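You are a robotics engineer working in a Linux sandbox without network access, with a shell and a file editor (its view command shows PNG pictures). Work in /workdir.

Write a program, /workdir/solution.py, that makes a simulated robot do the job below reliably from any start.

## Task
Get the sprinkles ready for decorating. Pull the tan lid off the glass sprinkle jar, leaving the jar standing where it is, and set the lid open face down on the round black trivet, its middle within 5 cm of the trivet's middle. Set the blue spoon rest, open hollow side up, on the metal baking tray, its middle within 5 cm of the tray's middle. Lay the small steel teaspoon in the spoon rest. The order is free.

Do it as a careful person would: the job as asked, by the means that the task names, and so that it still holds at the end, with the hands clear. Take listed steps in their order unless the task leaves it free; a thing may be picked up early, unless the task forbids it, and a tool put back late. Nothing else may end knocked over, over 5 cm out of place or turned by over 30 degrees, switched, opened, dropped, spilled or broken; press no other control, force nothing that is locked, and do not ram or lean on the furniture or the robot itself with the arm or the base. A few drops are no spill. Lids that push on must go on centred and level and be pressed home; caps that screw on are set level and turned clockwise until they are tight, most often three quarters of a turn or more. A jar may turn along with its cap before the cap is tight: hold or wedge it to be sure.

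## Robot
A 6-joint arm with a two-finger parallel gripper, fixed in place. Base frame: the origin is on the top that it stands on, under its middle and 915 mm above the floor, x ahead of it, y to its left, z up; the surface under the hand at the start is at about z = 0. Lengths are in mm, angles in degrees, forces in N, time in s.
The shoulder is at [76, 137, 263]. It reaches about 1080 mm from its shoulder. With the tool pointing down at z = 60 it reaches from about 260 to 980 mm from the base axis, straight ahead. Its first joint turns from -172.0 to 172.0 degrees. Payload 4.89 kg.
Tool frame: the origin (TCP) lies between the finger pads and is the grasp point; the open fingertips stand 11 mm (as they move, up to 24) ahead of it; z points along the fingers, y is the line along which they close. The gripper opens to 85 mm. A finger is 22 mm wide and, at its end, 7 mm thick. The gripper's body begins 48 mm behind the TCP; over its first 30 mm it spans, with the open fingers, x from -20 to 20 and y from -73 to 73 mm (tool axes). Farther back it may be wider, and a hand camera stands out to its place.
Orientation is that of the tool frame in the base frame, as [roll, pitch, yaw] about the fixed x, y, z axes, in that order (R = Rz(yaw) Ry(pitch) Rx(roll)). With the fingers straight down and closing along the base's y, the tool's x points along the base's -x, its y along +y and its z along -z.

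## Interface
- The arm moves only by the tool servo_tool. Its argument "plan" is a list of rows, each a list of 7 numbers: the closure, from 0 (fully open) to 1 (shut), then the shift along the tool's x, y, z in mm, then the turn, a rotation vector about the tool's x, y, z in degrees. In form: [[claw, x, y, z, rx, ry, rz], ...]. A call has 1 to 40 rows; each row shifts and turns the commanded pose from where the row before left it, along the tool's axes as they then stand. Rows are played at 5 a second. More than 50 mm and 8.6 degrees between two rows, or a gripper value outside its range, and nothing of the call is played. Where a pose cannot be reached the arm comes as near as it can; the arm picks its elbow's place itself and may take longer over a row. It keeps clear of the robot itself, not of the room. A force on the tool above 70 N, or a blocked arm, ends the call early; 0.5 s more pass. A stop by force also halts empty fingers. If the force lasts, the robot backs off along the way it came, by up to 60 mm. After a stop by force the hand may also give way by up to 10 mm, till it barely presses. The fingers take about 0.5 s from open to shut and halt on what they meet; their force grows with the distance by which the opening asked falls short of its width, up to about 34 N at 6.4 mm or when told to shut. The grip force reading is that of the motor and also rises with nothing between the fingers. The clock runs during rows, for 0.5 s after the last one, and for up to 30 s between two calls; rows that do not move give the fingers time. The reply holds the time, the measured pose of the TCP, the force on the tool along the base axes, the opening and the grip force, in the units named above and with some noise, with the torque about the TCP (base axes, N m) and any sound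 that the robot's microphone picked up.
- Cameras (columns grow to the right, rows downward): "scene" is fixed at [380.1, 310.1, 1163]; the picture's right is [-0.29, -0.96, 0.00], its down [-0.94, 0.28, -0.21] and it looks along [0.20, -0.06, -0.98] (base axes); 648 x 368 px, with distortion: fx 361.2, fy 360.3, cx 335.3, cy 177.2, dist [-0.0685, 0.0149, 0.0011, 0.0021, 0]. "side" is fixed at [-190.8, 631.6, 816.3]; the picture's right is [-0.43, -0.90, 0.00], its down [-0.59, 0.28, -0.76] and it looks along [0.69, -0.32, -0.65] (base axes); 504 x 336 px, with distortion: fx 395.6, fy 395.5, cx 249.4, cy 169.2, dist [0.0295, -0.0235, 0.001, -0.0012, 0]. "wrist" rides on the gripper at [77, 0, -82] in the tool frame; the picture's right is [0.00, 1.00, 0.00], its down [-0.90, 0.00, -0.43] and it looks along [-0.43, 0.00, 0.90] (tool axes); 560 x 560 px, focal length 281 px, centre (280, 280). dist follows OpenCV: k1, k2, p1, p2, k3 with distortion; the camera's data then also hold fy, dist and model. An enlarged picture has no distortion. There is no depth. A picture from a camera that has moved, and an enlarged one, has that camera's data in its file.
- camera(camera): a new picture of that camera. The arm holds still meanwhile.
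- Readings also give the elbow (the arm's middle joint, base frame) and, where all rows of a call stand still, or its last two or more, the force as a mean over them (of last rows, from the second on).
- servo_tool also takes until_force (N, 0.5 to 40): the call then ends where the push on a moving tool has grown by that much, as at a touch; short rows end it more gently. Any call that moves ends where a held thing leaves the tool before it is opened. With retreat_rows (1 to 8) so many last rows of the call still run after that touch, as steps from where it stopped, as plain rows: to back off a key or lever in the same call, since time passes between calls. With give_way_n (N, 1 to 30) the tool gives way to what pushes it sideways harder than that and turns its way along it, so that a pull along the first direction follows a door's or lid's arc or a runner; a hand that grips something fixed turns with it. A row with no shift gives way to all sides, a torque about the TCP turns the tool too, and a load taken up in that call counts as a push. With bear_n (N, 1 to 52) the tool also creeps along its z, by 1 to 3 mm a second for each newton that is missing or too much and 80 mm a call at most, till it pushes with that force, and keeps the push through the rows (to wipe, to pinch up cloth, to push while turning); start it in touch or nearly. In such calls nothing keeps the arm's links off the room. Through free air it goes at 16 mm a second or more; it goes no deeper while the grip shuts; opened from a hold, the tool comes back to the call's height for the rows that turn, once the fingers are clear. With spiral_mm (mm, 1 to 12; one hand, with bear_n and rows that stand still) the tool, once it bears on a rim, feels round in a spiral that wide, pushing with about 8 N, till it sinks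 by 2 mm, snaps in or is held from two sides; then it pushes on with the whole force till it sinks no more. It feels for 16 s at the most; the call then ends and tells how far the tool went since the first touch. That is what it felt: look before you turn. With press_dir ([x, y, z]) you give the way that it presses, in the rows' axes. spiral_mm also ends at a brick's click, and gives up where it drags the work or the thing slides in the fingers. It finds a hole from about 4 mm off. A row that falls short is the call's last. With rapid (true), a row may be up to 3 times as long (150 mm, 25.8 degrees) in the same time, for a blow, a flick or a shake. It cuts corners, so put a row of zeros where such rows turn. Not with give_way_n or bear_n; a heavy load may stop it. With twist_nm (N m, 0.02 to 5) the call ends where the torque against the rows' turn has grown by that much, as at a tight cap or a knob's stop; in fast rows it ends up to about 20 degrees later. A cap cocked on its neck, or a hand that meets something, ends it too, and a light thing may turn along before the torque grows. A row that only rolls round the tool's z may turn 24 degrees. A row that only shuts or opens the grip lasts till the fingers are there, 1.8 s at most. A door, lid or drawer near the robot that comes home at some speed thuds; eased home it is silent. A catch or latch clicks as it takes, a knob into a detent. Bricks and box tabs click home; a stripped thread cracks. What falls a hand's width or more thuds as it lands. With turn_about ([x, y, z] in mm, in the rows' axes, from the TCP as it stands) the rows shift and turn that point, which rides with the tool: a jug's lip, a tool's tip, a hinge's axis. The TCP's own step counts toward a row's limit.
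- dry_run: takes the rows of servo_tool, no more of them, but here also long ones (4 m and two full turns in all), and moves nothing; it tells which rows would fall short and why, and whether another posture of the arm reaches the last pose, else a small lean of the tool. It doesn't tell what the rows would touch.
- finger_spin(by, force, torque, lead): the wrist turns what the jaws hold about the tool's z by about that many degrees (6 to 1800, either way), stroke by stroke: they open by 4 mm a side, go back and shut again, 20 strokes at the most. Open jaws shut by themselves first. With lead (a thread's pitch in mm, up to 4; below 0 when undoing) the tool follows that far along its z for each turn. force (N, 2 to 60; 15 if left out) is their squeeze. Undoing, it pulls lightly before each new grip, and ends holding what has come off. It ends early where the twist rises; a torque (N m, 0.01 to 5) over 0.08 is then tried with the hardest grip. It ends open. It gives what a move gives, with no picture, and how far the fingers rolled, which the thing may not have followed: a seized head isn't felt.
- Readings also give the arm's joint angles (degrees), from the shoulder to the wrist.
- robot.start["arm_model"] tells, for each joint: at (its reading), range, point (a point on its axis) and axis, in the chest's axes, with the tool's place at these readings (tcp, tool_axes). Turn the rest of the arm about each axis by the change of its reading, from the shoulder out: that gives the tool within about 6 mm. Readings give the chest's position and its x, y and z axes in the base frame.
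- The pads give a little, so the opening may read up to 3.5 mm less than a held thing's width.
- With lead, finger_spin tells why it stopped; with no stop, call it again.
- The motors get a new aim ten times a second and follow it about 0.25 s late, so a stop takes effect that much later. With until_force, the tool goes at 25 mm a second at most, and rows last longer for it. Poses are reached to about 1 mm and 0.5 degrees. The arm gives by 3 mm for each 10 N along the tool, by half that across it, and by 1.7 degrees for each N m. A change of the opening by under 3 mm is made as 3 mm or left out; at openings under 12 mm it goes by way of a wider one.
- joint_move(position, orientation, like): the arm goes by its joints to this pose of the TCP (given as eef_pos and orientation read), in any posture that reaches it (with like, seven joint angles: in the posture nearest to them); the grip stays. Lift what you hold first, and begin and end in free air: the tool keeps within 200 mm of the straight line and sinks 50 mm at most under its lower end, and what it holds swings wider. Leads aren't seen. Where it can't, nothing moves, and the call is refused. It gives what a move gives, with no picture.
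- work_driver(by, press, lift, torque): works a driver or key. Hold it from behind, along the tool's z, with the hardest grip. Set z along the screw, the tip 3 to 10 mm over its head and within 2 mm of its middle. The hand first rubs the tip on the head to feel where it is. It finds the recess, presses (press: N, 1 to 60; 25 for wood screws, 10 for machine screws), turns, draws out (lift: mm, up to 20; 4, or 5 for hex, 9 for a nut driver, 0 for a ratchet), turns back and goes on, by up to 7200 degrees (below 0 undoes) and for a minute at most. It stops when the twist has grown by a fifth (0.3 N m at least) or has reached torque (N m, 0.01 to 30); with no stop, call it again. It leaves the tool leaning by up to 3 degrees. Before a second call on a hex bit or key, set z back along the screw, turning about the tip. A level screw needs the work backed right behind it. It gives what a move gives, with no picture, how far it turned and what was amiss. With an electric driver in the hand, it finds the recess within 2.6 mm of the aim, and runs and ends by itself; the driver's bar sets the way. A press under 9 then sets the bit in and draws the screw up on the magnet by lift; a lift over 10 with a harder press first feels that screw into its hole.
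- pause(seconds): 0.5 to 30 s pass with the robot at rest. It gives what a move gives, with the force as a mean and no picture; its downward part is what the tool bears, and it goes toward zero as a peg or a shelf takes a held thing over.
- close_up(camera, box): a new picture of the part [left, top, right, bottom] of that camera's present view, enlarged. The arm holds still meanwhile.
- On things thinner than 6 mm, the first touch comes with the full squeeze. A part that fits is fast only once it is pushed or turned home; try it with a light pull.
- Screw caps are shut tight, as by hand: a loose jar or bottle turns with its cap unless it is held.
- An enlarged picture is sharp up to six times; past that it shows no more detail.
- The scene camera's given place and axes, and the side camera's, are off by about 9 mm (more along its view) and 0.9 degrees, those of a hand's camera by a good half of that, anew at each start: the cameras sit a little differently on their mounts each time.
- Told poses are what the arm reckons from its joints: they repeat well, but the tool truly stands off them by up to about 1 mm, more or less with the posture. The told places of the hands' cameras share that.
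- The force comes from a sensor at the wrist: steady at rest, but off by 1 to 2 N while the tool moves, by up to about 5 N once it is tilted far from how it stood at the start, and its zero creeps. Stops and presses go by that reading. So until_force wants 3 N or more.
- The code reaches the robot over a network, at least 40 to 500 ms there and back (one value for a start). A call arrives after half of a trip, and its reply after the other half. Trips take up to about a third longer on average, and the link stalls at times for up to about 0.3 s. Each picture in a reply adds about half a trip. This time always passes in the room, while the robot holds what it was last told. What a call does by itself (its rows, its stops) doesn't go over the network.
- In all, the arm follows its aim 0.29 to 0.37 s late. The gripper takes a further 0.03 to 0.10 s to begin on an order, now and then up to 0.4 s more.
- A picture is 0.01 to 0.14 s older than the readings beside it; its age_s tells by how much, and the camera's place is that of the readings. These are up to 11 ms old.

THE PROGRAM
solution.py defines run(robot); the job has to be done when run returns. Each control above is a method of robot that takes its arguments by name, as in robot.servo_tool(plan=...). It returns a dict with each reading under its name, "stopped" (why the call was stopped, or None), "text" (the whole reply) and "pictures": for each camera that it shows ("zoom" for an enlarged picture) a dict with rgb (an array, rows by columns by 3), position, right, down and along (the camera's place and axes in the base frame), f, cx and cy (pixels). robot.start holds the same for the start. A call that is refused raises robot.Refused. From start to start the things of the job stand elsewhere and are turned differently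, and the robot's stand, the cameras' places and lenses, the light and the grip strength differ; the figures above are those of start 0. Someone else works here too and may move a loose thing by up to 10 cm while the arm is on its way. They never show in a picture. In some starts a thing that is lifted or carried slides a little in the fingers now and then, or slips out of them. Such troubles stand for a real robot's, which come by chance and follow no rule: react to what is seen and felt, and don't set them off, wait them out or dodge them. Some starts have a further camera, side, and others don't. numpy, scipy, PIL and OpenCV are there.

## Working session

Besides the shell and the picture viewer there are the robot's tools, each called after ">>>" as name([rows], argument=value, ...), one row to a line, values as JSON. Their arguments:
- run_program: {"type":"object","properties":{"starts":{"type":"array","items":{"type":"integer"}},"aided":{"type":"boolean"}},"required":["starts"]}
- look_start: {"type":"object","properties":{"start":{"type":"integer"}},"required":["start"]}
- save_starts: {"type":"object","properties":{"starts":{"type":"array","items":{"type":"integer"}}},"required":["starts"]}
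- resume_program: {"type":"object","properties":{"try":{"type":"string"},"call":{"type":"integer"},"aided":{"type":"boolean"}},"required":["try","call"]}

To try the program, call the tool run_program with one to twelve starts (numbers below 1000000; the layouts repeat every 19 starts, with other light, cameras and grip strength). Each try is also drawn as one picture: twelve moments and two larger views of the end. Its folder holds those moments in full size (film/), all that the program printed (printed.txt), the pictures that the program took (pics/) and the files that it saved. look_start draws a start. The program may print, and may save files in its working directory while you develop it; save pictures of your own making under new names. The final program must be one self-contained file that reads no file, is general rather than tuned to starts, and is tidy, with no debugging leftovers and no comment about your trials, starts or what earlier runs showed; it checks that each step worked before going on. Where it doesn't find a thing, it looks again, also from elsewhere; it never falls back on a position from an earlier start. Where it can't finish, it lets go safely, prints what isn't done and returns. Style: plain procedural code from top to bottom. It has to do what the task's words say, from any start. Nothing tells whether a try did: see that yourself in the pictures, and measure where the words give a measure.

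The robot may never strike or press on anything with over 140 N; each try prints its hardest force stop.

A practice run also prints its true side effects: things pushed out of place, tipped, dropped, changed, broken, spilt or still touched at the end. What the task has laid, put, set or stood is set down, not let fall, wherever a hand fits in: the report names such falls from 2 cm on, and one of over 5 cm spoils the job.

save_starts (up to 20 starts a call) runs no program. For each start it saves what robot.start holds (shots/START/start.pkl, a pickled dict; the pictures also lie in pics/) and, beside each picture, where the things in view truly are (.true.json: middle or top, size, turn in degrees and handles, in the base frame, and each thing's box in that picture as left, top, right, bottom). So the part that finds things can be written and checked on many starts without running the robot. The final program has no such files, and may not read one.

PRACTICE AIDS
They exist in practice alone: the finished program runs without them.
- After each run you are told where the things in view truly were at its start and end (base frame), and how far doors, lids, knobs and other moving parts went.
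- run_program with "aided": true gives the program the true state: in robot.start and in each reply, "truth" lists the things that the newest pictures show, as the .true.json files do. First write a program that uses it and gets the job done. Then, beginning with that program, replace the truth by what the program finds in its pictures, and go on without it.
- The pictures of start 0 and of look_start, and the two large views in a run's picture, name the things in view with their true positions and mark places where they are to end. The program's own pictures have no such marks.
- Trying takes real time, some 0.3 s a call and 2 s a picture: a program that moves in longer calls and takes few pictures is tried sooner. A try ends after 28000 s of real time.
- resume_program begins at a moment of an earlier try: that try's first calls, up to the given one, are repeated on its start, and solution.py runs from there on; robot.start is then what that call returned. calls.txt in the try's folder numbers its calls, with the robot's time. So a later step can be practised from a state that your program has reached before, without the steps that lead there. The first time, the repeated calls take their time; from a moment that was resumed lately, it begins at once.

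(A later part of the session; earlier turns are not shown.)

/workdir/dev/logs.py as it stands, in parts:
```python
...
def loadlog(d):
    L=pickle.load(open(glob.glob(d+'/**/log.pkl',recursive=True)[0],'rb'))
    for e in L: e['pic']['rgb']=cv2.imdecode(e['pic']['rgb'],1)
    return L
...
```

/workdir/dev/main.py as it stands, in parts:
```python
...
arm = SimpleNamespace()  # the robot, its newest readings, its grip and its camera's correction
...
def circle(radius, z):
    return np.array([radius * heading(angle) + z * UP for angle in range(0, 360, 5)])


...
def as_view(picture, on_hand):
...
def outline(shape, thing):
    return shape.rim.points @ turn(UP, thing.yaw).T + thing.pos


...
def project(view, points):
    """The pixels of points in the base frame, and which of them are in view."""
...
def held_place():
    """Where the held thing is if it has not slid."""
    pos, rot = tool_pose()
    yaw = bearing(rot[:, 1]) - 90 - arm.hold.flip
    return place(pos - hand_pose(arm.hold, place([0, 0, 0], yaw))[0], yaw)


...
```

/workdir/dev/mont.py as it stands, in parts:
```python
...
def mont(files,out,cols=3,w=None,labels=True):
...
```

```bash
cd /workdir && sed -n 520,1030p dev/main.py
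```

```text
    return not arm.robot.dry_run(plan=rows_through(samples, tool_pose(), 4000, 180)).get("would fall short")


def drive(poses, step):
    if not follow(poses, step):
        raise Stuck(f"a move was stopped: {arm.now['stopped']}")


def travel(goal, then=()):
    """Take the empty hand to a pose, if there is a way to it and on through the poses in then."""
    pos, rot = tool_pose()
    for outward, bulge in ((0, 0), (0, 200), (80, 0)):
        start = pos + outward * heading(bearing(pos - WAIST)), rot
        poses = [start] * (outward > 0) + route(start, goal, bulge)
        if can_follow(poses, then):
            drive(poses, 49)
            return True
    return False


def set_opening(width):
    arm.claw = 1 - width / FULL_OPENING
    arm.now = arm.robot.servo_tool(plan=[[arm.claw, 0, 0, 0, 0, 0, 0]])


def load():
    """The upward force on the tool at rest."""
    arm.now = arm.robot.pause(seconds=0.5)
    return arm.now["mean force"][2]


def rise(height, step=20.0):
    pos, rot = tool_pose()
    return follow([(pos + height * UP, rot)], step=step)


def feel_toward(pos, rot, force=4):
    """Move to a pose, slowly at the end, and stop at a touch. Gives the distance that is left."""
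    for _ in range(2):
        way = pos - tool_pose()[0]
        length = np.linalg.norm(way)
        if length < 20 or follow([(pos - way * 18 / length, rot)], step=10, until_force=force):
            follow([(pos, rot)], step=2, until_force=force)
        if not arm.now["stopped"] or np.linalg.norm(pos - tool_pose()[0]) < 20:
            break
    return np.linalg.norm(pos - tool_pose()[0])


# ---------------------------------------------------------------- looking

def look_from(target, distance, yaws=range(0, 360, 30), leans=(0, -12, -24, 12, 25)):
    """Bring the hand's camera to an easy pose from which it sees the target above the fingers."""
    choices = []
    for lean in leans:
        for yaw in yaws:
            rot = facing(yaw, lean)
            pos = target - rot @ (CAMERA + distance * np.array([-0.21, 0, 0.98]))
            if pos[2] > TRAVEL_HEIGHT - 20:
                choices.append((strain(pos, rot) + abs(lean + 6) / 15, pos, rot))
    choices.sort(key=lambda choice: choice[0])
    return any(travel((pos, rot)) for cost, pos, rot in choices[:10] if np.isfinite(cost))


def inspect(shape, pos, half, whole=None):
    """Look for a thing near pos from where the hand is, and note it if it is there."""
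    view = hand_view()
    if arm.hold:
        hide(view, outline(arm.hold.shape, held_place()))
    for match in search(view, shape, pos, half, 0.25 if shape.small else shape.enough, whole)[:4]:
        sure = search(enlarged(view, match.pos, 100), shape, match.pos, 25, shape.enough) if shape.small else [match]
        if sure:
            known[shape.name] = sure[0]
            if shape is LID and match.pos[2] == ON_JAR:
                known[JAR.name] = place(match.pos * [1, 1, 0])
            for tall in (JAR, BOWL) if shape is SPOON else (BOWL,) if shape is LID else ():
                middle, reach = (known[tall.name].pos, 110) if tall.name in known else (match.pos, 350)
                for neighbour in search(view, tall, middle, reach, tall.enough)[:1]:
                    known[tall.name] = neighbour
            return sure[0]
    return None


def guesses(shape):
    """Places to look at, the likeliest first, each with the directions to look from."""
    everywhere = range(0, 360, 30)
    last = known.get(shape.name)
    if last:
        yield last.pos, everywhere
        yaw = bearing(-tool_pose()[1][:, 0])
        yield last.pos, yaw + np.arange(90, 271, 30)
    anchor = (last or known.get(JAR.name) or place([600, 0, 0])).pos
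    spots = [radius * heading(angle) for radius, step in ((330, 36), (580, 21), (830, 15)) for angle in range(-108, 109, step)]
    tried = []
    for count, spot in enumerate([anchor * [1, 1, 0]] + sorted(spots, key=lambda spot: apart(spot, anchor))):
        if not shape.small and count % 2 == 0:
            for match in search(scene_view(), shape, 4 * WAIST, 850, 0.3)[:3]:
                if all(apart(match.pos, pos) > 60 for pos in tried):
                    tried.append(match.pos)
                    yield match.pos, everywhere
        yield spot, everywhere


def locate(shape):
    for pos, yaws in guesses(shape):
        if look_from(pos, shape.distance, yaws):
            thing = inspect(shape, pos, 260)
            if thing:
                return thing
    raise Missing(f"the {shape.name} was not found")


def survey():
    """Note roughly where things are, and learn how the hand's camera sits on its mount."""
    view = as_view(arm.robot.start["pictures"]["scene"], False)
    for shape in (LID, TRIVET, TRAY, REST, BOWL):
        for match in search(view, shape, 4 * WAIST, 850, 0.4)[:1]:
            known[shape.name] = match
    middle = np.mean([thing.pos for thing in known.values()] or [WAIST], axis=0)
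    for angle in bearing(middle) + np.array([0, 30, -30]):
        spot = 540 * heading(angle)
        views = [hand_view() for distance, aside, lean in ((400, -65, 0), (400, 65, 0), (300, 0, -20))
                 if look_from(spot, distance, [angle + aside], [lean])]
        fix = fit_camera_mount(views, spot) if len(views) == 3 else None
        if fix is not None:
            arm.camera_fix = fix
            return


# ---------------------------------------------------------------- taking

def hand_pose(hold, thing):
    """The tool's pose when it has this hold on a thing at this place."""
    rot = facing(thing.yaw + hold.flip, hold.lean)
    pads = hold.tips + 11 * abs(rot[2, 0]) + 6 * abs(rot[2, 2])
    return thing.pos + hold.offset * heading(thing.yaw) + pads * UP - (hold.shape.grip.ahead - 6) * rot[:, 2], rot


def held_place():
    """Where the held thing is if it has not slid."""
    pos, rot = tool_pose()
    yaw = bearing(rot[:, 1]) - 90 - arm.hold.flip
    return place(pos - hand_pose(arm.hold, place([0, 0, 0], yaw))[0], yaw)


def hand_points(pose, gap):
    """Points on the fingers, the gripper's body and the camera."""
    sections = [(20, 11, gap / 2 + 7), (-14, 14, gap / 2 + 14), (-28, 20, gap / 2 + 28), (-48, 20, gap / 4 + 52),
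                (-64, 20, gap / 8 + 63), (-80, 38, gap / 8 + 60), (-110, 45, 45)]
    body = [(x * i, y * j, z) for z, x, y in sections for i in (-1, 0, 1) for j in np.linspace(-1, 1, 7)]
    camera = [CAMERA + (x, y, z) for x in (-25, 0, 25) for y in (-25, 0, 25) for z in (-20, 10)]
    return np.array(body + camera) @ pose[1].T + pose[0]


def others(shape, among):
    """Those of the shapes in among that have been seen, except this one, each with its place."""
    return [(other, known[other.name]) for other in among if other is not shape and other.name in known]


def crowding(shape, pose):
    """A cost that grows as the open hand at this pose nears the jar or the bowl."""
    points = hand_points(pose, shape.grip.opening)
    room = [np.hypot(np.maximum(0, apart(points, thing.pos) - tall.reach), np.maximum(0, points[:, 2] - tall.top)).min()
            for tall, thing in others(shape, (JAR, BOWL)) if apart(pose[0], thing.pos) > tall.reach]
    return max(0, 24 - min(room, default=24)) ** 2 / 25


def ranked(hold, places):
    """The places at which the thing can be held so, the easiest first; a place's score counts against it."""
    poses = [hand_pose(hold, thing) for thing in places]
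    costs = [strain(*pose) + crowding(hold.shape, pose) + thing.score for pose, thing in zip(poses, places)]
    return [(costs[i], places[i]) for i in np.argsort(costs) if np.isfinite(costs[i])]


def approach(shape, thing, goals, failed):
    """Choose a hold that suits both the thing and one of its goals, and hover over it. Gives the hold and the turn."""
    is_round = shape.turn_step == 360
    starts = [place(thing.pos, yaw) for yaw in (range(0, 360, 15) if is_round else [thing.yaw])]
    tips = JAR.top + 2 - ON_JAR if thing.pos[2] == ON_JAR else shape.grip.tips
    choices = []
    for rank, offset in enumerate(shape.grip.offsets):
        for flip in (180,) if is_round else (180, 0):
            for lean in (0, -10, -20, -30):
                hold = SimpleNamespace(shape=shape, offset=offset, flip=flip, lean=lean, tips=tips)
                dislike = rank + (flip == 0) - lean / 8 + 3 * failed.count((offset, flip, lean))
                for goal_cost, _ in ranked(hold, goals)[:1]:
                    choices += [(dislike + goal_cost + cost, hold, start) for cost, start in ranked(hold, starts)[:3]]
    for _, hold, start in sorted(choices, key=lambda choice: choice[0])[:12]:
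        pos, rot = hand_pose(hold, start)
        if travel((pos - HOVER * rot[:, 2], rot), then=[(pos, rot), (pos + CARRY * UP, rot)]):
            return hold, start.yaw
    raise Stuck(f"the {shape.name} is out of reach")


def take(shape, thing, goals, failed):
    """Close the fingers on a thing, following it if it is moved meanwhile. Gives whether it is held."""
    set_opening(shape.grip.opening)
    doubted = None
    for _ in range(4):
        hold, yaw = approach(shape, thing, goals, failed)
        hover, before = tool_pose(), thing
        thing = inspect(shape, thing.pos, 130)
        if not thing:
            break
        if shape.turn_step < 360:
            yaw, turned = thing.yaw, abs(wrap(thing.yaw - before.yaw))
        if np.linalg.norm(thing.pos - before.pos) > 15 or shape.turn_step < 360 and turned > 8:
            continue
        pos, rot = hand_pose(hold, place(thing.pos, yaw))
        follow([(pos - (HOVER - 20) * rot[:, 2], rot)])
        if feel_toward(pos, rot) > 6:
            follow([hover], step=20)
            break
        if arm.now["stopped"]:
            rise(1.5)
        unmoved = doubted and apart(thing.pos, doubted.pos) < 5
        if unmoved or search(hand_view(), shape, thing.pos, 7, 0.3, whole=0.4):
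            hold.unladen = load()
            set_opening(0)
            if is_holding(shape):
                arm.hold = hold
                hold.seat = seat()
                return True
            set_opening(shape.grip.opening)
            follow([hover], step=20)
            break
        doubted = thing
        follow([hover], step=20)
    failed.append((hold.offset, hold.flip, hold.lean))
    return False


def is_holding(shape):
    return shape.grip.widths[0] < arm.now["gripper_width"] < shape.grip.widths[1]


def release(width):
    """Open the fingers and draw them back."""
    arm.hold = None
    set_opening(width)
    pos, rot = tool_pose()
    follow([(pos + 30 * UP, rot)], step=10)
    follow([(pos + 30 * UP - 80 * rot[:, 2], rot)])


def pull_off():
    """Work the held lid loose by rocking it against the standing jar, and draw it up once the jar stays behind."""
    pos, rot = aim = tool_pose()
    middle = held_place().pos + 10 * UP
    for press in (3.5, 4.5, 5.5, 6.5, 7):
        for side in (1, -1):
            pivot = middle + LID.reach * side * rot[:, 1]
            tilt = turn(np.cross(UP, side * rot[:, 1]), 5.5)
            rocked = pivot + tilt @ (pos - pivot) - press * UP, tilt @ rot
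            if not follow([(pos - (press - 1) * UP, rot), rocked], step=4, turn_step=1.5, start=aim):
                raise Stuck(f"rocking the lid was stopped: {arm.now['stopped']}")
            aim = rocked
            if "pop" in str(arm.now.get("heard")):
                break
        for lift in (6, 15):
            follow([(pos + lift * UP, rot)], step=3, turn_step=1.5, start=aim)
            aim = pos + lift * UP, rot
            if is_holding(LID) and arm.hold.unladen - load() > 1.7:
                break
        else:
            return
    follow([(pos, rot)], step=2, start=aim)
    release(FULL_OPENING)
    raise Stuck("the lid has not come off")


# ---------------------------------------------------------------- carrying and setting down

def seat():
    """How the held thing lies in the fingers: how far it has sunk and tipped, and how well that is seen."""
    shape, thing, view = arm.hold.shape, held_place(), hand_view()
    field = edge_field(shape.channel(view.rgb), shape, 0.3)
    level, pivot = turn(UP, thing.yaw), np.array([arm.hold.offset, 0, np.median(shape.rim.points[:, 2])])

    def merit(sunk, tipped, shift):
        rot = level @ turn([0, 1, 0], tipped)
        marks, seen = agreement(view, field, shape, shape.rim, thing.pos + level @ (pivot + [shift, 0, -sunk]) - rot @ pivot, rot)
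        return marks.sum() / (seen.sum() + 20)

    starts = [np.array([sunk, tipped, 0.0]) for sunk in range(-4, 15, 2) for tipped in range(-12, 49, 3)]
    starts.sort(key=lambda start: -merit(*start))
    best = max((climb(merit, start, 1.5) for start in starts[:3]), key=lambda found: merit(*found))
    return SimpleNamespace(sunk=best[0], tipped=best[1], score=merit(*best))


def has_slid():
    first, now = arm.hold.seat, seat()
    if arm.hold.shape.small:
        return False
    return now.sunk - first.sunk > 4.5 or abs(now.tipped - first.tipped) > 13 or now.score < first.score / 3


def lay_out(knots, body, obstacles):
    """Even steps through the knots (x, y, turn), each at the height at which the body clears the obstacles."""
    effort = np.cumsum(np.r_[0, np.linalg.norm(np.diff(knots, axis=0) * [1, 1, 2.5], axis=1)])
    steps = np.linspace(0, effort[-1], int(effort[-1] / 18) + 2)
    x, y, yaw = (np.interp(steps, effort, column) for column in knots.T)
    swept = (x + 1j * y)[:, None] + np.exp(1j * np.radians(yaw))[:, None] * (body @ [1, 1j, 0])
    z = np.full(len(x), CARRY)
    for other, thing in obstacles:
        near = np.abs(swept - thing.pos @ [1, 1j, 0]) < other.reach + 16
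        z = np.maximum(z, np.max(near * (max(other.top, 34) + 18 - body[:, 2]), axis=1))
    return np.stack([x, y, maximum_filter1d(z, 3)], 1), yaw, swept


def ways(goal):
    """Ways to carry the held thing over a goal, the best first: short, over the counter and low where they can be."""
    hold, start = arm.hold, held_place()
    hand = hand_points(hand_pose(hold, place([0, 0, 0])), arm.now["gripper_width"])
    body = np.vstack([hold.shape.rim.points[::8] * [1, 1, 0], hand[hand[:, 2] < JAR.top + 18 - CARRY]])
    obstacles = others(hold.shape, (JAR, BOWL, REST))
    counter = cv2.convexHull(np.array([thing.pos[:2] for thing in known.values()], np.float32))
    spin, line = spin_between(tool_pose(), hand_pose(hold, goal)), goal.pos - start.pos
    choices = []
    for share in (0.1, 0.25, 0.4, 0.6):
        for aside in range(-160, 161, 20):
            via = start.pos + share * line + aside * heading(bearing(line) + 90)
            if cv2.pointPolygonTest(counter, tuple(via[:2]), True) < -60:
                continue
            wrist = arm.now["joint angles"][6] + wrap(bearing(via - WAIST) - bearing(start.pos - WAIST))
            for early in (angle for angle in range(-120, 121, 20) if angle == 0 or abs(wrist - angle) < 165):
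                knots = np.array([start.pos, 0.8 * start.pos + 0.2 * via, via, goal.pos])
                knots[:, 2] = start.yaw + np.array([0, early, early, spin])
                path, yaws, swept = lay_out(knots, body, obstacles)
                at_stand = np.any((swept[:, :30].real < 165) & (np.abs(swept[:, :30].imag + 25) < 235), axis=1)
                cost = 1 + 8 * (path[:, 2] > CARRY + 10) + 30 * at_stand + np.maximum(0, 330 - apart(path, WAIST)) / 40
                choices.append((cost.sum() + abs(aside) / 1000, knots[2], path, yaws))
    tried = []
    for _, knot, path, yaws in sorted(choices, key=lambda choice: choice[0]):
        if len(tried) < 5 and all(np.linalg.norm((knot - other) * [1, 1, 1.5]) > 70 for other in tried):
            tried.append(knot)
            yield [place(pos, yaw) for pos, yaw in zip(path, yaws)]


def plan_carry(goals):
    for _, goal in ranked(arm.hold, goals)[:6]:
        pos, rot = hand_pose(arm.hold, goal)
        for way in ways(goal):
            if can_follow([hand_pose(arm.hold, spot) for spot in way], [(pos, rot), (pos + 30 * UP - 80 * rot[:, 2], rot)]):
                return goal, way
    raise Stuck(f"there is no way to carry the {arm.hold.shape.name}")


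def has_room(shape, spot):
    """Whether a thing set down here would lie flat, clear of the rims of the others."""
    rim = outline(shape, spot)[::4, None]
    return spot.pos[2] == CARRY and all(apart(rim, outline(other, thing)).min() > 25
                                        for other, thing in others(shape, (JAR, BOWL, TRAY, TRIVET, REST)))


def carry(way, failed):
    """Follow the way in short legs. If the thing slides, stop at the nearest spot with room. Gives whether it arrived."""
    hold = arm.hold
    poses = [hand_pose(hold, spot) for spot in way]
    at, end = 0, len(way) - 1
    drive(poses[:1], 12)
    while at < end:
        if not is_holding(hold.shape):
            raise Stuck(f"the {hold.shape.name} slipped from the fingers")
        if has_slid():
            spots = [i for i, spot in enumerate(way) if has_room(hold.shape, spot)] + [end]
            if at == 0 and way[0].pos[2] == CARRY:
                failed.append((hold.offset, hold.flip, hold.lean))
                return False
            stop = min(spots, key=lambda i: abs(i - at - 1))
            drive(poses[at:stop + 1] if stop >= at else poses[stop:at][::-1], 25)
            return stop == end
        drive(poses[at + 1:at + 8], 25)
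        at += 7
    return True


def bring(support, goals_on, failed):
    """Carry the held thing over its support, following that if it has been moved. Gives where to set it down."""
    for _ in range(3):
        target = known[support.name]
        goal, way = plan_carry(goals_on(target))
        if not carry(way, failed):
            return None
        now = inspect(support, target.pos, 130, whole=0.4)
        if not now:
            break
        if apart(now.pos, target.pos) < 12 and (support is not REST or abs(wrap(now.yaw - target.yaw)) < 8):
            return min(goals_on(now), key=lambda new: apart(new.pos, goal.pos) + abs(wrap(new.yaw - goal.yaw)))
    return goal


def set_down(goal):
    """Lower the held thing to its goal, or else to whatever is under it, and let go."""
    shape, spot = arm.hold.shape, goal or place(held_place().pos * [1, 1, 0], held_place().yaw)
    pos, rot = hand_pose(arm.hold, spot)
    if is_holding(shape) and shape.small and goal:
        feel_toward(pos, rot, force=3)
        if arm.now["stopped"]:
            rise(2)
    elif is_holding(shape):
        feel_toward(pos - 8 * UP, rot)
        if goal and not arm.now["stopped"]:
            feel_toward(pos - 30 * UP, rot)
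    known[shape.name] = spot
    release(shape.grip.release)


def move(shape, thing, support, goals_on, failed):
    if take(shape, thing, goals_on(known[support.name]), failed):
        if known[shape.name].pos[2] == ON_JAR:
            pull_off()
        set_down(bring(support, goals_on, failed))


# ---------------------------------------------------------------- the three steps
# Each looks at how things stand and tells whether all is as it should be; if not, it has one go at it.

def lid_goals(trivet):
    outward = heading(bearing(trivet.pos - WAIST))
    return [place(trivet.pos + shift * outward + ON_TRIVET * UP, yaw, shift / 8)
            for shift in (0, 15) for yaw in range(0, 360, 15)]


def rest_goals(tray):
    return [place(tray.pos + ON_TRAY * UP, tray.yaw + angle) for angle in (0, 180)]


def spoon_goals(rest):
    return [place((rest.pos + 14 * heading(rest.yaw)) * [1, 1, 0] + 19 * UP, rest.yaw)]


def lid_step(failed):
    trivet, lid = locate(TRIVET), locate(LID)
    if lid.pos[2] < ON_JAR and apart(lid.pos, trivet.pos) < 35:
        return True
    move(LID, lid, TRIVET, lid_goals, failed)
    return False


def rest_step(failed):
    tray, rest = locate(TRAY), locate(REST)
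    if apart(rest.pos, tray.pos) < 30:
        return True
    move(REST, rest, TRAY, rest_goals, failed)
    return False


def lies_in(spoon, rest):
    """Whether the teaspoon's bowl and the middle of its handle are well within the rest's rim."""
    rim = outline(REST, rest)[:, :2].astype(np.float32)
    points = [(spoon.pos + along * heading(spoon.yaw))[:2] for along in (47, 0, -35)]
    return all(cv2.pointPolygonTest(rim, tuple(point), True) > 5 for point in points)


def spoon_step(failed):
    rest = locate(REST)
    laid = inspect(LAID_SPOON, rest.pos, 110)
    if laid and lies_in(laid, rest):
        return True
    if laid:
        move(LAID_SPOON, laid, REST, spoon_goals, failed)
    else:
        move(SPOON, locate(SPOON), REST, spoon_goals, failed)
    return False


def see_through(step):
    """Repeat a step until a look shows that it holds. Gives whether it does, and whether anything was done."""
    failed = []
    for attempt in range(10):
        try:
            if step(failed):
                return True, attempt > 0
        except Missing as trouble:
            print(trouble)
            break
        except (Stuck, arm.robot.Refused) as trouble:
            print(trouble)
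            if arm.hold:
                set_down(None)
    return False, False


def run(robot):
    vars(arm).update(robot=robot, now=robot.start, claw=0.0, hold=None, camera_fix=np.zeros(6))
    known.clear()
    survey()
    steps = {lid_step: "the lid is not on the trivet",
             rest_step: "the spoon rest is not on the tray",
             spoon_step: "the teaspoon is not in the spoon rest"}
    for _ in range(3):
        results = [see_through(step) for step in steps]
        if not any(changed for _, changed in results):
            break
    undone = [lack for lack, (done, _) in zip(steps.values(), results) if not done]
    print("Not done: " + "; ".join(undone) if undone else "Done.")
```

```bash
cd /workdir && ls dev runs 2>/dev/null; cat dev/hooks.py; cat dev/build.sh; cat dev/brief.sh; cat dev/logs.py
```

```text
dev:
addfix.py
base.py
brief.sh
build.sh
collect1.py
data.py
e1.py
e2.py
e3.py
e4.py
exp.sh
exp_head.py
find.py
find_old.py
fix.pkl
fix13.pkl
hooks.py
kin.py
logs.py
main.py
main_v1.py
mont.py
motion.py
sec.sh
spc.pkl
spf.pkl
t_cal.py
t_find.py
t_sc.py
t_shape.py
t_sp.py
t_sp2.py
t_sp3.py
t_sp4.py
t_tile.py
t_tray.py
t_tv.py
t_z.py
t_z2.py
t_z3.py
vis.py

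runs:
002_start0
003_start0
003_start1
003_start4
004_start0
004_start1
004_start4
005_start0
005_start1
006_start0
006_start1
007_start0
007_start1
007_start4
007_start7
008_start0
008_start13
009_start13
010_start20
010_start24
010_start36
011_start19
011_start21
011_start23
011_start25
011_start26
011_start28
011_start32
011_start33
011_start37
013_start20
013_start21
013_start23
013_start24
013_start25
013_start27
013_start33
013_start34
013_start36
013_start37
014_start0
014_start1
014_start5
015_start2
015_start3
015_start4
015_start6
015_start7
015_start8
016_start4
017_start7
018_start7
019_start2
020_start2
021_start6
022_start0
023_start2
024_start0
025_start0
026_start0
026_start4
026_start7


# ======== dev hooks
import pickle, time
LOG, TXT, TT = [], [], {}
def note(*a): TXT.append(f"{arm.now['time_s']:6.1f} " + " ".join(str(x) for x in a))
def r1(v): return np.round(np.array(v, float), 1).tolist()
def fmt(x):
    if isinstance(x, SimpleNamespace) and hasattr(x, "name"): return x.name
    if isinstance(x, SimpleNamespace) and hasattr(x, "pos"): return f"{r1(x.pos)} y{x.yaw:.0f} s{x.score:.2f}"
    if isinstance(x, SimpleNamespace) and hasattr(x, "sunk"): return f"sunk {x.sunk:.1f} tipped {x.tipped:.1f} s{x.score:.2f}"
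    if isinstance(x, SimpleNamespace) and hasattr(x, "flip"): return f"hold({x.offset},{x.flip},{x.lean},{x.tips})"
    if isinstance(x, SimpleNamespace): return "view"
    if isinstance(x, np.ndarray): return str(r1(x)) if x.ndim == 1 else "R"
    if isinstance(x, (list, tuple)): return "(" + ", ".join(fmt(y) for y in x[:4]) + ")"
    if callable(x): return "f"
    return str(round(x, 2)) if isinstance(x, float) else str(x)
def trace(name):
    f = globals()[name]
    def g(*a, **k):
        t = time.process_time()
        try: r = f(*a, **k)
        except Exception as e:
            note(name, fmt(a), "RAISED", repr(e)); raise
        note(name, fmt(a), "->", fmt(r), f"[{time.process_time() - t:.1f}s]"); return r
    globals()[name] = g
for n in "search approach take pull_off set_down feel_toward load seat has_slid carry bring locate fit_camera_mount travel lid_step rest_step spoon_step".split(): trace(n)
_plan = plan_carry
def plan_carry(goals):
    t = time.process_time(); goal, way = _plan(goals)
    note("PLAN", len(way), "high", sum(w.pos[2] > CARRY + 10 for w in way), [(*np.round(w.pos).astype(int).tolist(), round(w.yaw)) for w in way[::5]], f"[{time.process_time() - t:.1f}s]"); return goal, way
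class Spy:
    def __init__(s, r): s.r = r; s.start = r.start; s.Refused = r.Refused
    def __getattr__(s, n):
        def g(**k):
            s.n = s.__dict__.get('n', 0) + 1
            if s.n > 900: raise RuntimeError('too many calls')
            r = getattr(s.r, n)(**k)
            for t in r.get("truth") or []:
                if "centre" in t: TT[t["name"]] = t
            if n in ("camera", "close_up"):
                for c, p in r["pictures"].items():
                    p = dict(p); p["rgb"] = cv2.imencode(".png", p["rgb"])[1]
                    LOG.append(dict(tag=str(len(LOG)), cam=k["camera"], pic=p, truth=r.get("truth"), now={a: b for a, b in arm.now.items() if a not in ("pictures", "truth", "arm_model")}, hold=arm.hold and (arm.hold.shape.name, arm.hold.offset, arm.hold.flip, arm.hold.lean, arm.hold.tips), fix=arm.camera_fix))
                    note("PIC", len(LOG) - 1, c)
            elif n == "dry_run":
                if r.get("would fall short"): note("DRY", r["text"][:150])
            else:
                TXT.append(f"{r['time_s']:6.1f}   {n} n{len(k.get('plan', []))} {r['eef_pos']} {r['orientation']} F{r.get('mean force', r['force'])} M{r['wrist_torque']} w{r['gripper_width']} g{r['grasp_force']} {r['stopped'] or ''} {r.get('heard', '')}")
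                if r.get("truth") and arm.hold:
                    m = arm.hold.shape.name; keep = arm.now; arm.now = r; hp = held_place(); arm.now = keep
                    if m in TT: TXT.append(f"            T {m} {TT[m]['centre']} t{TT[m].get('tilt')} off {r1(np.array(TT[m]['centre']) - hp.pos - [0, 0, TT[m]['size'][2] / 2])} foot {hp.pos[2]:.0f}" + (f" jar {TT['sprinkle jar']['centre']} t{TT['sprinkle jar']['tilt']}" if m == "lid" and hp.pos[2] > 75 else ""))
            return r
        return g
real_run = run
def run(robot):
    try: real_run(Spy(robot))
    finally:
        pickle.dump(LOG, open("log.pkl", "wb")); open("trace.txt", "w").write("\n".join(TXT) + "\n")
#!/bin/sh
cd /workdir
if [ "$1" = final ]; then cp dev/main.py solution.py; else cat dev/main.py dev/hooks.py > solution.py; fi
python3 -c "import solution" && rm -rf __pycache__
#!/bin/sh
# brief.sh dir : carries in short
awk '/^ +T /{t=$0; sub(/^ +T /,"",t); next} / seat /{s=$0; sub(/.*-> /,"",s); print $1, "   seat", s, "|", t; t=""; next} /PLAN|RAISED| approach | carry |pull_off| take .*False/{l=$0; sub(/\(\(?\[.*-> /,"-> ",l); sub(/, \(\[.*-> /," -> ",l); print substr(l,1,'${2:-200}')}' /workdir/runs/$1/trace.txt
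import pickle,cv2,glob,numpy as np
def loadlog(d):
    L=pickle.load(open(glob.glob(d+'/**/log.pkl',recursive=True)[0],'rb'))
    for e in L: e['pic']['rgb']=cv2.imdecode(e['pic']['rgb'],1)
    return L
def tr(e,n):
    for t in e['truth']:
        if t['name']==n and ('centre' in t or n=='baking sheet'): return t
```

```bash
cd /workdir && dev/brief.sh 026_start4 160 | head -120
```

```text
  36.4 approach (lid, [764.0, 104.9, 85.0] y0 s0.73, -> (hold(0,180,0,11.0), 180) [0.4s]
47.8    seat sunk 13.1 tipped 32.2 s0.49 [0.1s] | 
  54.7 pull_off () -> None [0.0s]
  54.7 PLAN 46 high 6 [(764, 105, 112, -180), (679, 129, 112, -179), (595, 152, 44, -169), (512, 176, 44, -160), (429, 199, 44, -151), (345, 223, 44, -142), (26
56.1    seat sunk 10.8 tipped 22.8 s0.49 [0.1s] | lid [765.0, 105.0, 124.0] t0 off [0.6, 0.3, -0.6] foot 112 jar [766.0, 103.0, 47.0] t0
58.8    seat sunk 4.8 tipped -3.9 s0.51 [0.1s] | lid [647.0, 138.0, 56.0] t0 off [1.3, -0.2, -0.7] foot 44
  60.2 carry -> False [0.3s]
  83.5 approach (lid, [626.8, 142.7, 2.0] y0 s0.85, -> (hold(0,180,0,4), 180) [0.4s]
  95.4 approach (lid, [625.0, 142.5, 2.0] y0 s0.69, -> (hold(0,180,0,4), 180) [0.4s]
106.3    seat sunk 7.0 tipped -3.0 s0.44 [0.1s] | lid [628.0, 143.0, 13.0] t0 off [0.5, 0.2, -0.4] foot 1
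 106.3 PLAN 40 high 0 [(626, 142, 44, -180), (556, 166, 50, -160), (473, 194, 50, -160), (389, 223, 44, -160), (306, 251, 44, -160), (226, 273, 44, -152), (149,
108.4    seat sunk 18.1 tipped 54.5 s0.50 [0.1s] | lid [628.0, 142.0, 54.0] t0 off [2.3, -0.2, -1.7] foot 43
 108.4 carry -> False [0.2s]
 130.6 approach (lid, [625.8, 141.9, 2.0] y0 s0.77, -> (hold(0,180,-10,4), 180) [0.4s]
 142.3 approach (lid, [626.0, 141.9, 2.0] y0 s0.83, -> (hold(0,180,-10,4), 180) [0.4s]
153.3    seat sunk 7.3 tipped -2.8 s0.59 [0.1s] | lid [628.0, 142.0, 13.0] t0 off [2.0, -0.1, -1.7] foot 2
 153.3 PLAN 40 high 0 [(626, 142, 44, -180), (556, 166, 51, -161), (473, 194, 51, -160), (389, 223, 44, -160), (305, 251, 44, -160), (225, 273, 44, -152), (149,
155.4    seat sunk 3.7 tipped -7.8 s0.62 [0.1s] | lid [628.0, 143.0, 54.0] t1 off [2.8, 0.7, -2.6] foot 44
157.7    seat sunk 9.6 tipped -1.1 s0.69 [0.1s] | lid [526.0, 178.0, 62.0] t0 off [2.4, 1.2, -2.1] foot 52
160.1    seat sunk 13.3 tipped 13.3 s0.66 [0.1s] | lid [408.0, 218.0, 54.0] t0 off [2.2, 0.9, -1.6] foot 43
 163.5 carry -> False [0.4s]
 179.4 approach (lid, [225.0, 273.3, 2.0] y0 s0.80, -> (hold(0,180,-10,4), 210) [0.5s]
 191.4 approach (lid, [224.5, 272.8, 2.0] y0 s0.82, -> (hold(0,180,-10,4), 210) [0.5s]
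202.5    seat sunk 13.6 tipped 13.4 s0.70 [0.1s] | lid [226.0, 274.0, 13.0] t0 off [1.7, 1.0, -1.7] foot 2
 202.5 PLAN 17 high 0 [(225, 273, 44, -150), (147, 315, 44, -150), (79, 332, 44, -138), (23, 319, 44, -110)] [0.2s]
204.5    seat sunk 14.0 tipped 13.2 s0.70 [0.1s] | lid [226.0, 274.0, 54.0] t0 off [1.5, 1.2, -1.9] foot 43
206.9    seat sunk 14.1 tipped 12.8 s0.73 [0.1s] | lid [117.0, 333.0, 55.0] t0 off [1.3, 1.5, -2.4] foot 45
209.2    seat sunk 5.7 tipped -2.6 s0.73 [0.1s] | lid [34.0, 323.0, 54.0] t0 off [0.3, 1.8, -1.8] foot 43
 210.6 carry -> False [0.3s]
 236.9 approach (spoon rest, [323.0, -322.1, 2.0] y242 s0.89, -> (hold(-25,180,0,1), 241.92) [0.1s]
248.2    seat sunk 7.0 tipped 0.8 s0.66 [0.1s] | lid [23.0, 320.0, 32.0] t1 off [0.1, 1.1, 1.1] foot 18
 248.2 PLAN 34 high 0 [(325, -322, 44, -118), (344, -285, 44, -150), (379, -217, 44, -158), (420, -138, 44, -158), (429, -70, 44, -170), (400, -16, 44, -196), (
250.1    seat sunk 6.8 tipped 1.4 s0.66 [0.1s] | spoon rest [324.0, -323.0, 56.0] t0 off [-0.8, -2.2, -1.4] foot 43
252.4    seat sunk 7.0 tipped 1.3 s0.65 [0.1s] | spoon rest [353.0, -266.0, 57.0] t1 off [-1.7, -0.2, -1.8] foot 45
254.7    seat sunk 7.3 tipped 0.1 s0.67 [0.1s] | spoon rest [409.0, -154.0, 55.0] t0 off [-2.2, -1.0, -2.2] foot 43
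257.0    seat sunk 6.9 tipped 0.6 s0.65 [0.1s] | spoon rest [422.0, -59.0, 56.0] t1 off [-1.3, 0.7, -2.0] foot 44
259.4    seat sunk 6.8 tipped 1.2 s0.59 [0.1s] | spoon rest [382.0, 18.0, 56.0] t0 off [-0.8, 1.6, -2.0] foot 44
 261.4 carry -> True [0.4s]
 320.8 approach (teaspoon, [589.1, 427.8, 1.0] y320 s0.73, -> (hold(-24,180,-20,1.5), 320.31) [0.1s]
333.3    seat sunk 2.8 tipped -0.6 s0.69 [0.1s] | spoon rest [354.0, 71.0, 18.0] t0 off [-0.4, 1.4, -2.1] foot 6
 333.3 PLAN 55 high 0 [(589, 426, 44, -399), (557, 427, 44, -366), (480, 430, 44, -359), (397, 430, 44, -361), (390, 386, 44, -391), (383, 341, 44, -422), (377,
335.1    seat sunk 5.6 tipped 2.0 s0.68 [0.1s] | teaspoon [588.0, 427.0, 50.0] t2 off [-0.1, 1.2, -1.1] foot 44
337.5    seat sunk 4.0 tipped 0.8 s0.65 [0.1s] | teaspoon [533.0, 429.0, 51.0] t1 off [-0.5, 0.5, -0.2] foot 44
339.8    seat sunk 5.1 tipped -0.2 s0.68 [0.1s] | teaspoon [409.0, 433.0, 51.0] t2 off [-0.3, 1.1, -0.2] foot 44
342.1    seat sunk 3.8 tipped 5.7 s0.72 [0.1s] | teaspoon [387.0, 379.0, 48.0] t6 off [-2.1, 1.7, -3.3] foot 44
344.5    seat sunk 3.0 tipped 9.4 s0.61 [0.1s] | teaspoon [379.0, 317.0, 47.0] t6 off [-0.5, 3.2, -3.5] foot 43
346.8    seat sunk 3.8 tipped 1.9 s0.67 [0.1s] | teaspoon [372.0, 254.0, 56.0] t6 off [1.6, 2.3, -3.5] foot 52
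349.1    seat sunk 3.5 tipped 6.4 s0.72 [0.1s] | teaspoon [364.0, 191.0, 55.0] t6 off [3.2, 1.3, -3.7] foot 52
351.4    seat sunk 2.3 tipped 8.4 s0.65 [0.1s] | teaspoon [355.0, 126.0, 56.0] t6 off [3.3, -0.7, -3.0] foot 52
 353.3 carry -> True [0.6s]
```

```bash
cd /workdir && dev/brief.sh 026_start0 160 | head -80; cat dev/mont.py; cat dev/sec.sh
```

```text
  31.7 approach (lid, [737.4, 558.6, 85.0] y0 s0.92, -> (hold(0,180,-10,11.0), 330) [0.5s]
44.7    seat sunk 9.0 tipped 14.6 s0.73 [0.1s] | 
  89.2 pull_off () RAISED Stuck('the lid has not come off')
  89.2 lid_step (()) RAISED Stuck('the lid has not come off')
 107.0 approach (lid, [736.8, 558.0, 85.0] y0 s0.91, -> (hold(0,180,-10,11.0), 0) [0.5s]
119.8    seat sunk 8.5 tipped 14.4 s0.75 [0.1s] | lid [739.0, 558.0, 99.0] t1 off [1.0, -1.5, 0.6] foot 86 jar [739.0, 558.0, 49.0] t1
 146.2 pull_off () -> None [0.0s]
 146.2 PLAN 39 high 6 [(737, 558, 112, -360), (667, 503, 112, -360), (597, 453, 44, -365), (529, 417, 44, -383), (460, 381, 44, -401), (392, 344, 44, -419), (32
147.7    seat sunk 7.7 tipped 15.1 s0.75 [0.1s] | lid [738.0, 558.0, 125.0] t1 off [0.7, -0.4, 0.2] foot 112 jar [738.0, 557.0, 47.0] t0
150.9    seat sunk 0.2 tipped -2.1 s0.74 [0.1s] | lid [639.0, 480.0, 56.0] t1 off [0.7, -0.6, -0.1] foot 44
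 152.5 carry -> False [0.3s]
 180.4 approach (lid, [653.3, 492.6, 2.0] y0 s0.91, -> (hold(0,180,-10,4), 210) [0.5s]
193.4    seat sunk 2.4 tipped -2.8 s0.61 [0.1s] | lid [655.0, 492.0, 13.0] t1 off [1.3, -0.8, -0.0] foot 1
 193.4 PLAN 30 high 0 [(654, 493, 44, -150), (589, 436, 51, -149), (511, 397, 44, -146), (433, 359, 44, -143), (355, 320, 44, -140), (277, 281, 44, -137)] [0.2s
195.9    seat sunk 2.5 tipped -2.7 s0.68 [0.1s] | lid [654.0, 493.0, 54.0] t1 off [0.4, -0.2, -1.7] foot 43
198.7    seat sunk 2.4 tipped -2.7 s0.69 [0.1s] | lid [559.0, 421.0, 62.0] t1 off [0.7, -0.0, -2.1] foot 52
201.4    seat sunk 2.5 tipped -2.6 s0.67 [0.1s] | lid [449.0, 366.0, 54.0] t0 off [0.6, -0.1, -2.0] foot 44
204.2    seat sunk 2.8 tipped -2.4 s0.69 [0.1s] | lid [339.0, 312.0, 55.0] t0 off [0.2, -0.0, -1.7] foot 44
207.0    seat sunk 2.4 tipped -2.7 s0.69 [0.1s] | lid [231.0, 256.0, 55.0] t1 off [0.6, -0.1, -1.4] foot 44
 208.5 carry -> True [0.4s]
 237.1 approach (spoon rest, [797.3, -75.1, 2.0] y297 s0.94, -> (hold(-25,180,0,1), 296.85) [0.1s]
249.7    seat sunk 3.8 tipped 0.8 s0.74 [0.1s] | lid [213.0, 249.0, 31.0] t0 off [-0.1, 0.3, -1.5] foot 20
 249.7 PLAN 30 high 0 [(797, -74, 44, -423), (770, -1, 44, -434), (746, 65, 44, -455), (722, 130, 44, -476), (698, 196, 44, -498), (674, 261, 44, -519)] [0.1s]
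252.2    seat sunk 3.8 tipped 1.5 s0.72 [0.1s] | spoon rest [798.0, -76.0, 54.0] t1 off [0.3, -1.5, -3.4] foot 43
254.9    seat sunk 3.8 tipped 0.5 s0.75 [0.1s] | spoon rest [760.0, 24.0, 54.0] t0 off [-0.8, -1.7, -3.1] foot 43
257.6    seat sunk 3.8 tipped 0.9 s0.67 [0.1s] | spoon rest [727.0, 116.0, 55.0] t0 off [-0.6, -1.0, -3.0] foot 44
260.4    seat sunk 3.8 tipped 0.6 s0.71 [0.1s] | spoon rest [692.0, 208.0, 54.0] t0 off [-0.8, -0.8, -3.3] foot 43
263.2    seat sunk 5.2 tipped 3.8 s0.57 [0.1s] | spoon rest [659.0, 300.0, 55.0] t1 off [-1.2, -0.4, -3.1] foot 44
 264.7 carry -> True [0.4s]
 295.4 approach (teaspoon, [627.9, 650.3, 1.0] y179 s0.79, -> (hold(-12,180,0,1.5), 179.31) [0.1s]
309.4    seat sunk -0.4 tipped -3.2 s0.77 [0.1s] | spoon rest [655.0, 313.0, 18.0] t0 off [-0.4, -0.6, -3.1] foot 7
 309.4 PLAN 31 high 0 [(628, 650, 44, -180), (631, 627, 44, -214), (636, 589, 44, -240), (648, 502, 52, -240), (653, 426, 52, -229), (646, 369, 52, -203), (640,
311.9    seat sunk -0.6 tipped -4.4 s0.73 [0.1s] | teaspoon [631.0, 649.0, 50.0] t0 off [2.2, -0.7, -1.2] foot 44
314.6    seat sunk 0.5 tipped -3.7 s0.65 [0.1s] | teaspoon [634.0, 616.0, 50.0] t1 off [2.0, -2.1, -0.8] foot 44
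317.3    seat sunk -0.3 tipped -4.2 s0.72 [0.1s] | teaspoon [647.0, 517.0, 50.0] t1 off [1.1, -2.4, -1.1] foot 44
320.1    seat sunk 2.2 tipped -2.7 s0.70 [0.1s] | teaspoon [653.0, 413.0, 58.0] t1 off [1.5, -1.6, -1.7] foot 53
322.8    seat sunk -0.3 tipped -3.8 s0.73 [0.1s] | teaspoon [644.0, 334.0, 57.0] t1 off [1.7, -1.0, -1.0] foot 51
 324.6 carry -> True [0.4s]
import sys,cv2,numpy as np
def mont(files,out,cols=3,w=None,labels=True):
    ims=[cv2.imread(f) if isinstance(f,str) else f for f in files]
    if w: ims=[cv2.resize(i,(w,int(i.shape[0]*w/i.shape[1])),interpolation=cv2.INTER_AREA) for i in ims]
    H=max(i.shape[0] for i in ims);W=max(i.shape[1] for i in ims)
    rows=(len(ims)+cols-1)//cols
    o=np.zeros((rows*H,cols*W,3),np.uint8)
    for k,i in enumerate(ims):
        y,x=k//cols*H,k%cols*W
        o[y:y+i.shape[0],x:x+i.shape[1]]=i
        if labels and isinstance(files[k],str):
            p=files[k].split('/'); t=(p[-3][-14:] if len(p)>2 else '')+' '+p[-1][:-4]
            cv2.putText(o,t,(x+3,y+14),0,0.45,(0,255,255),1)
    cv2.imwrite(out,o)
if __name__=='__main__':
    mont(sys.argv[4:],sys.argv[1],int(sys.argv[2]),int(sys.argv[3]) or None)
#!/bin/sh
# sec.sh dir from to
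awk -v a="$2" -v b="$3" '$0~a{f=1} f{print} f&&$0~b{exit}' /workdir/runs/$1/trace.txt | grep -v "PIC\| travel" | sed 's/spoon rest:.*//; s/servo_tool //' | cut -c1-${4:-170}
```

```bash
cd /workdir && cat > dev/t_seat.py <<'E'
import sys; sys.path.insert(0,'dev')
import main as m, numpy as np, cv2
from logs import *
from mont import mont
from types import SimpleNamespace
SH={s.name:s for s in (m.LID,m.REST,m.SPOON)}
def setup(e):
    m.arm.now=e['now']; m.arm.camera_fix=e['fix']
    n,o,f,l,t=e['hold']; m.arm.hold=SimpleNamespace(shape=SH[n],offset=o,flip=f,lean=l,tips=t)
    return m.as_view(e['pic'],True)
if __name__=='__main__':
    ims=[]
    for d in sys.argv[2:]:
        for e in loadlog('runs/'+d):
            if e['hold'] and e['hold'][0]==sys.argv[1] and e['cam']=='wrist':
                v=setup(e); im=v.rgb[...,::-1].copy()
                p,s=m.project(v,m.outline(m.arm.hold.shape,m.held_place()))
                for q,k in zip(p[::4],s[::4]): cv2.circle(im,(int(q[0]),int(q[1])),1,(0,255,0) if k else (0,0,255),-1)
                cv2.putText(im,d+' '+e['tag'],(5,200),0,0.7,(0,255,255),2)
                ims.append(im[170:])
    print(len(ims))
    mont(ims[:20],'/tmp/a.png',4,400)
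E
python3 dev/t_seat.py lid 026_start4 026_start0
```

```text
24
```

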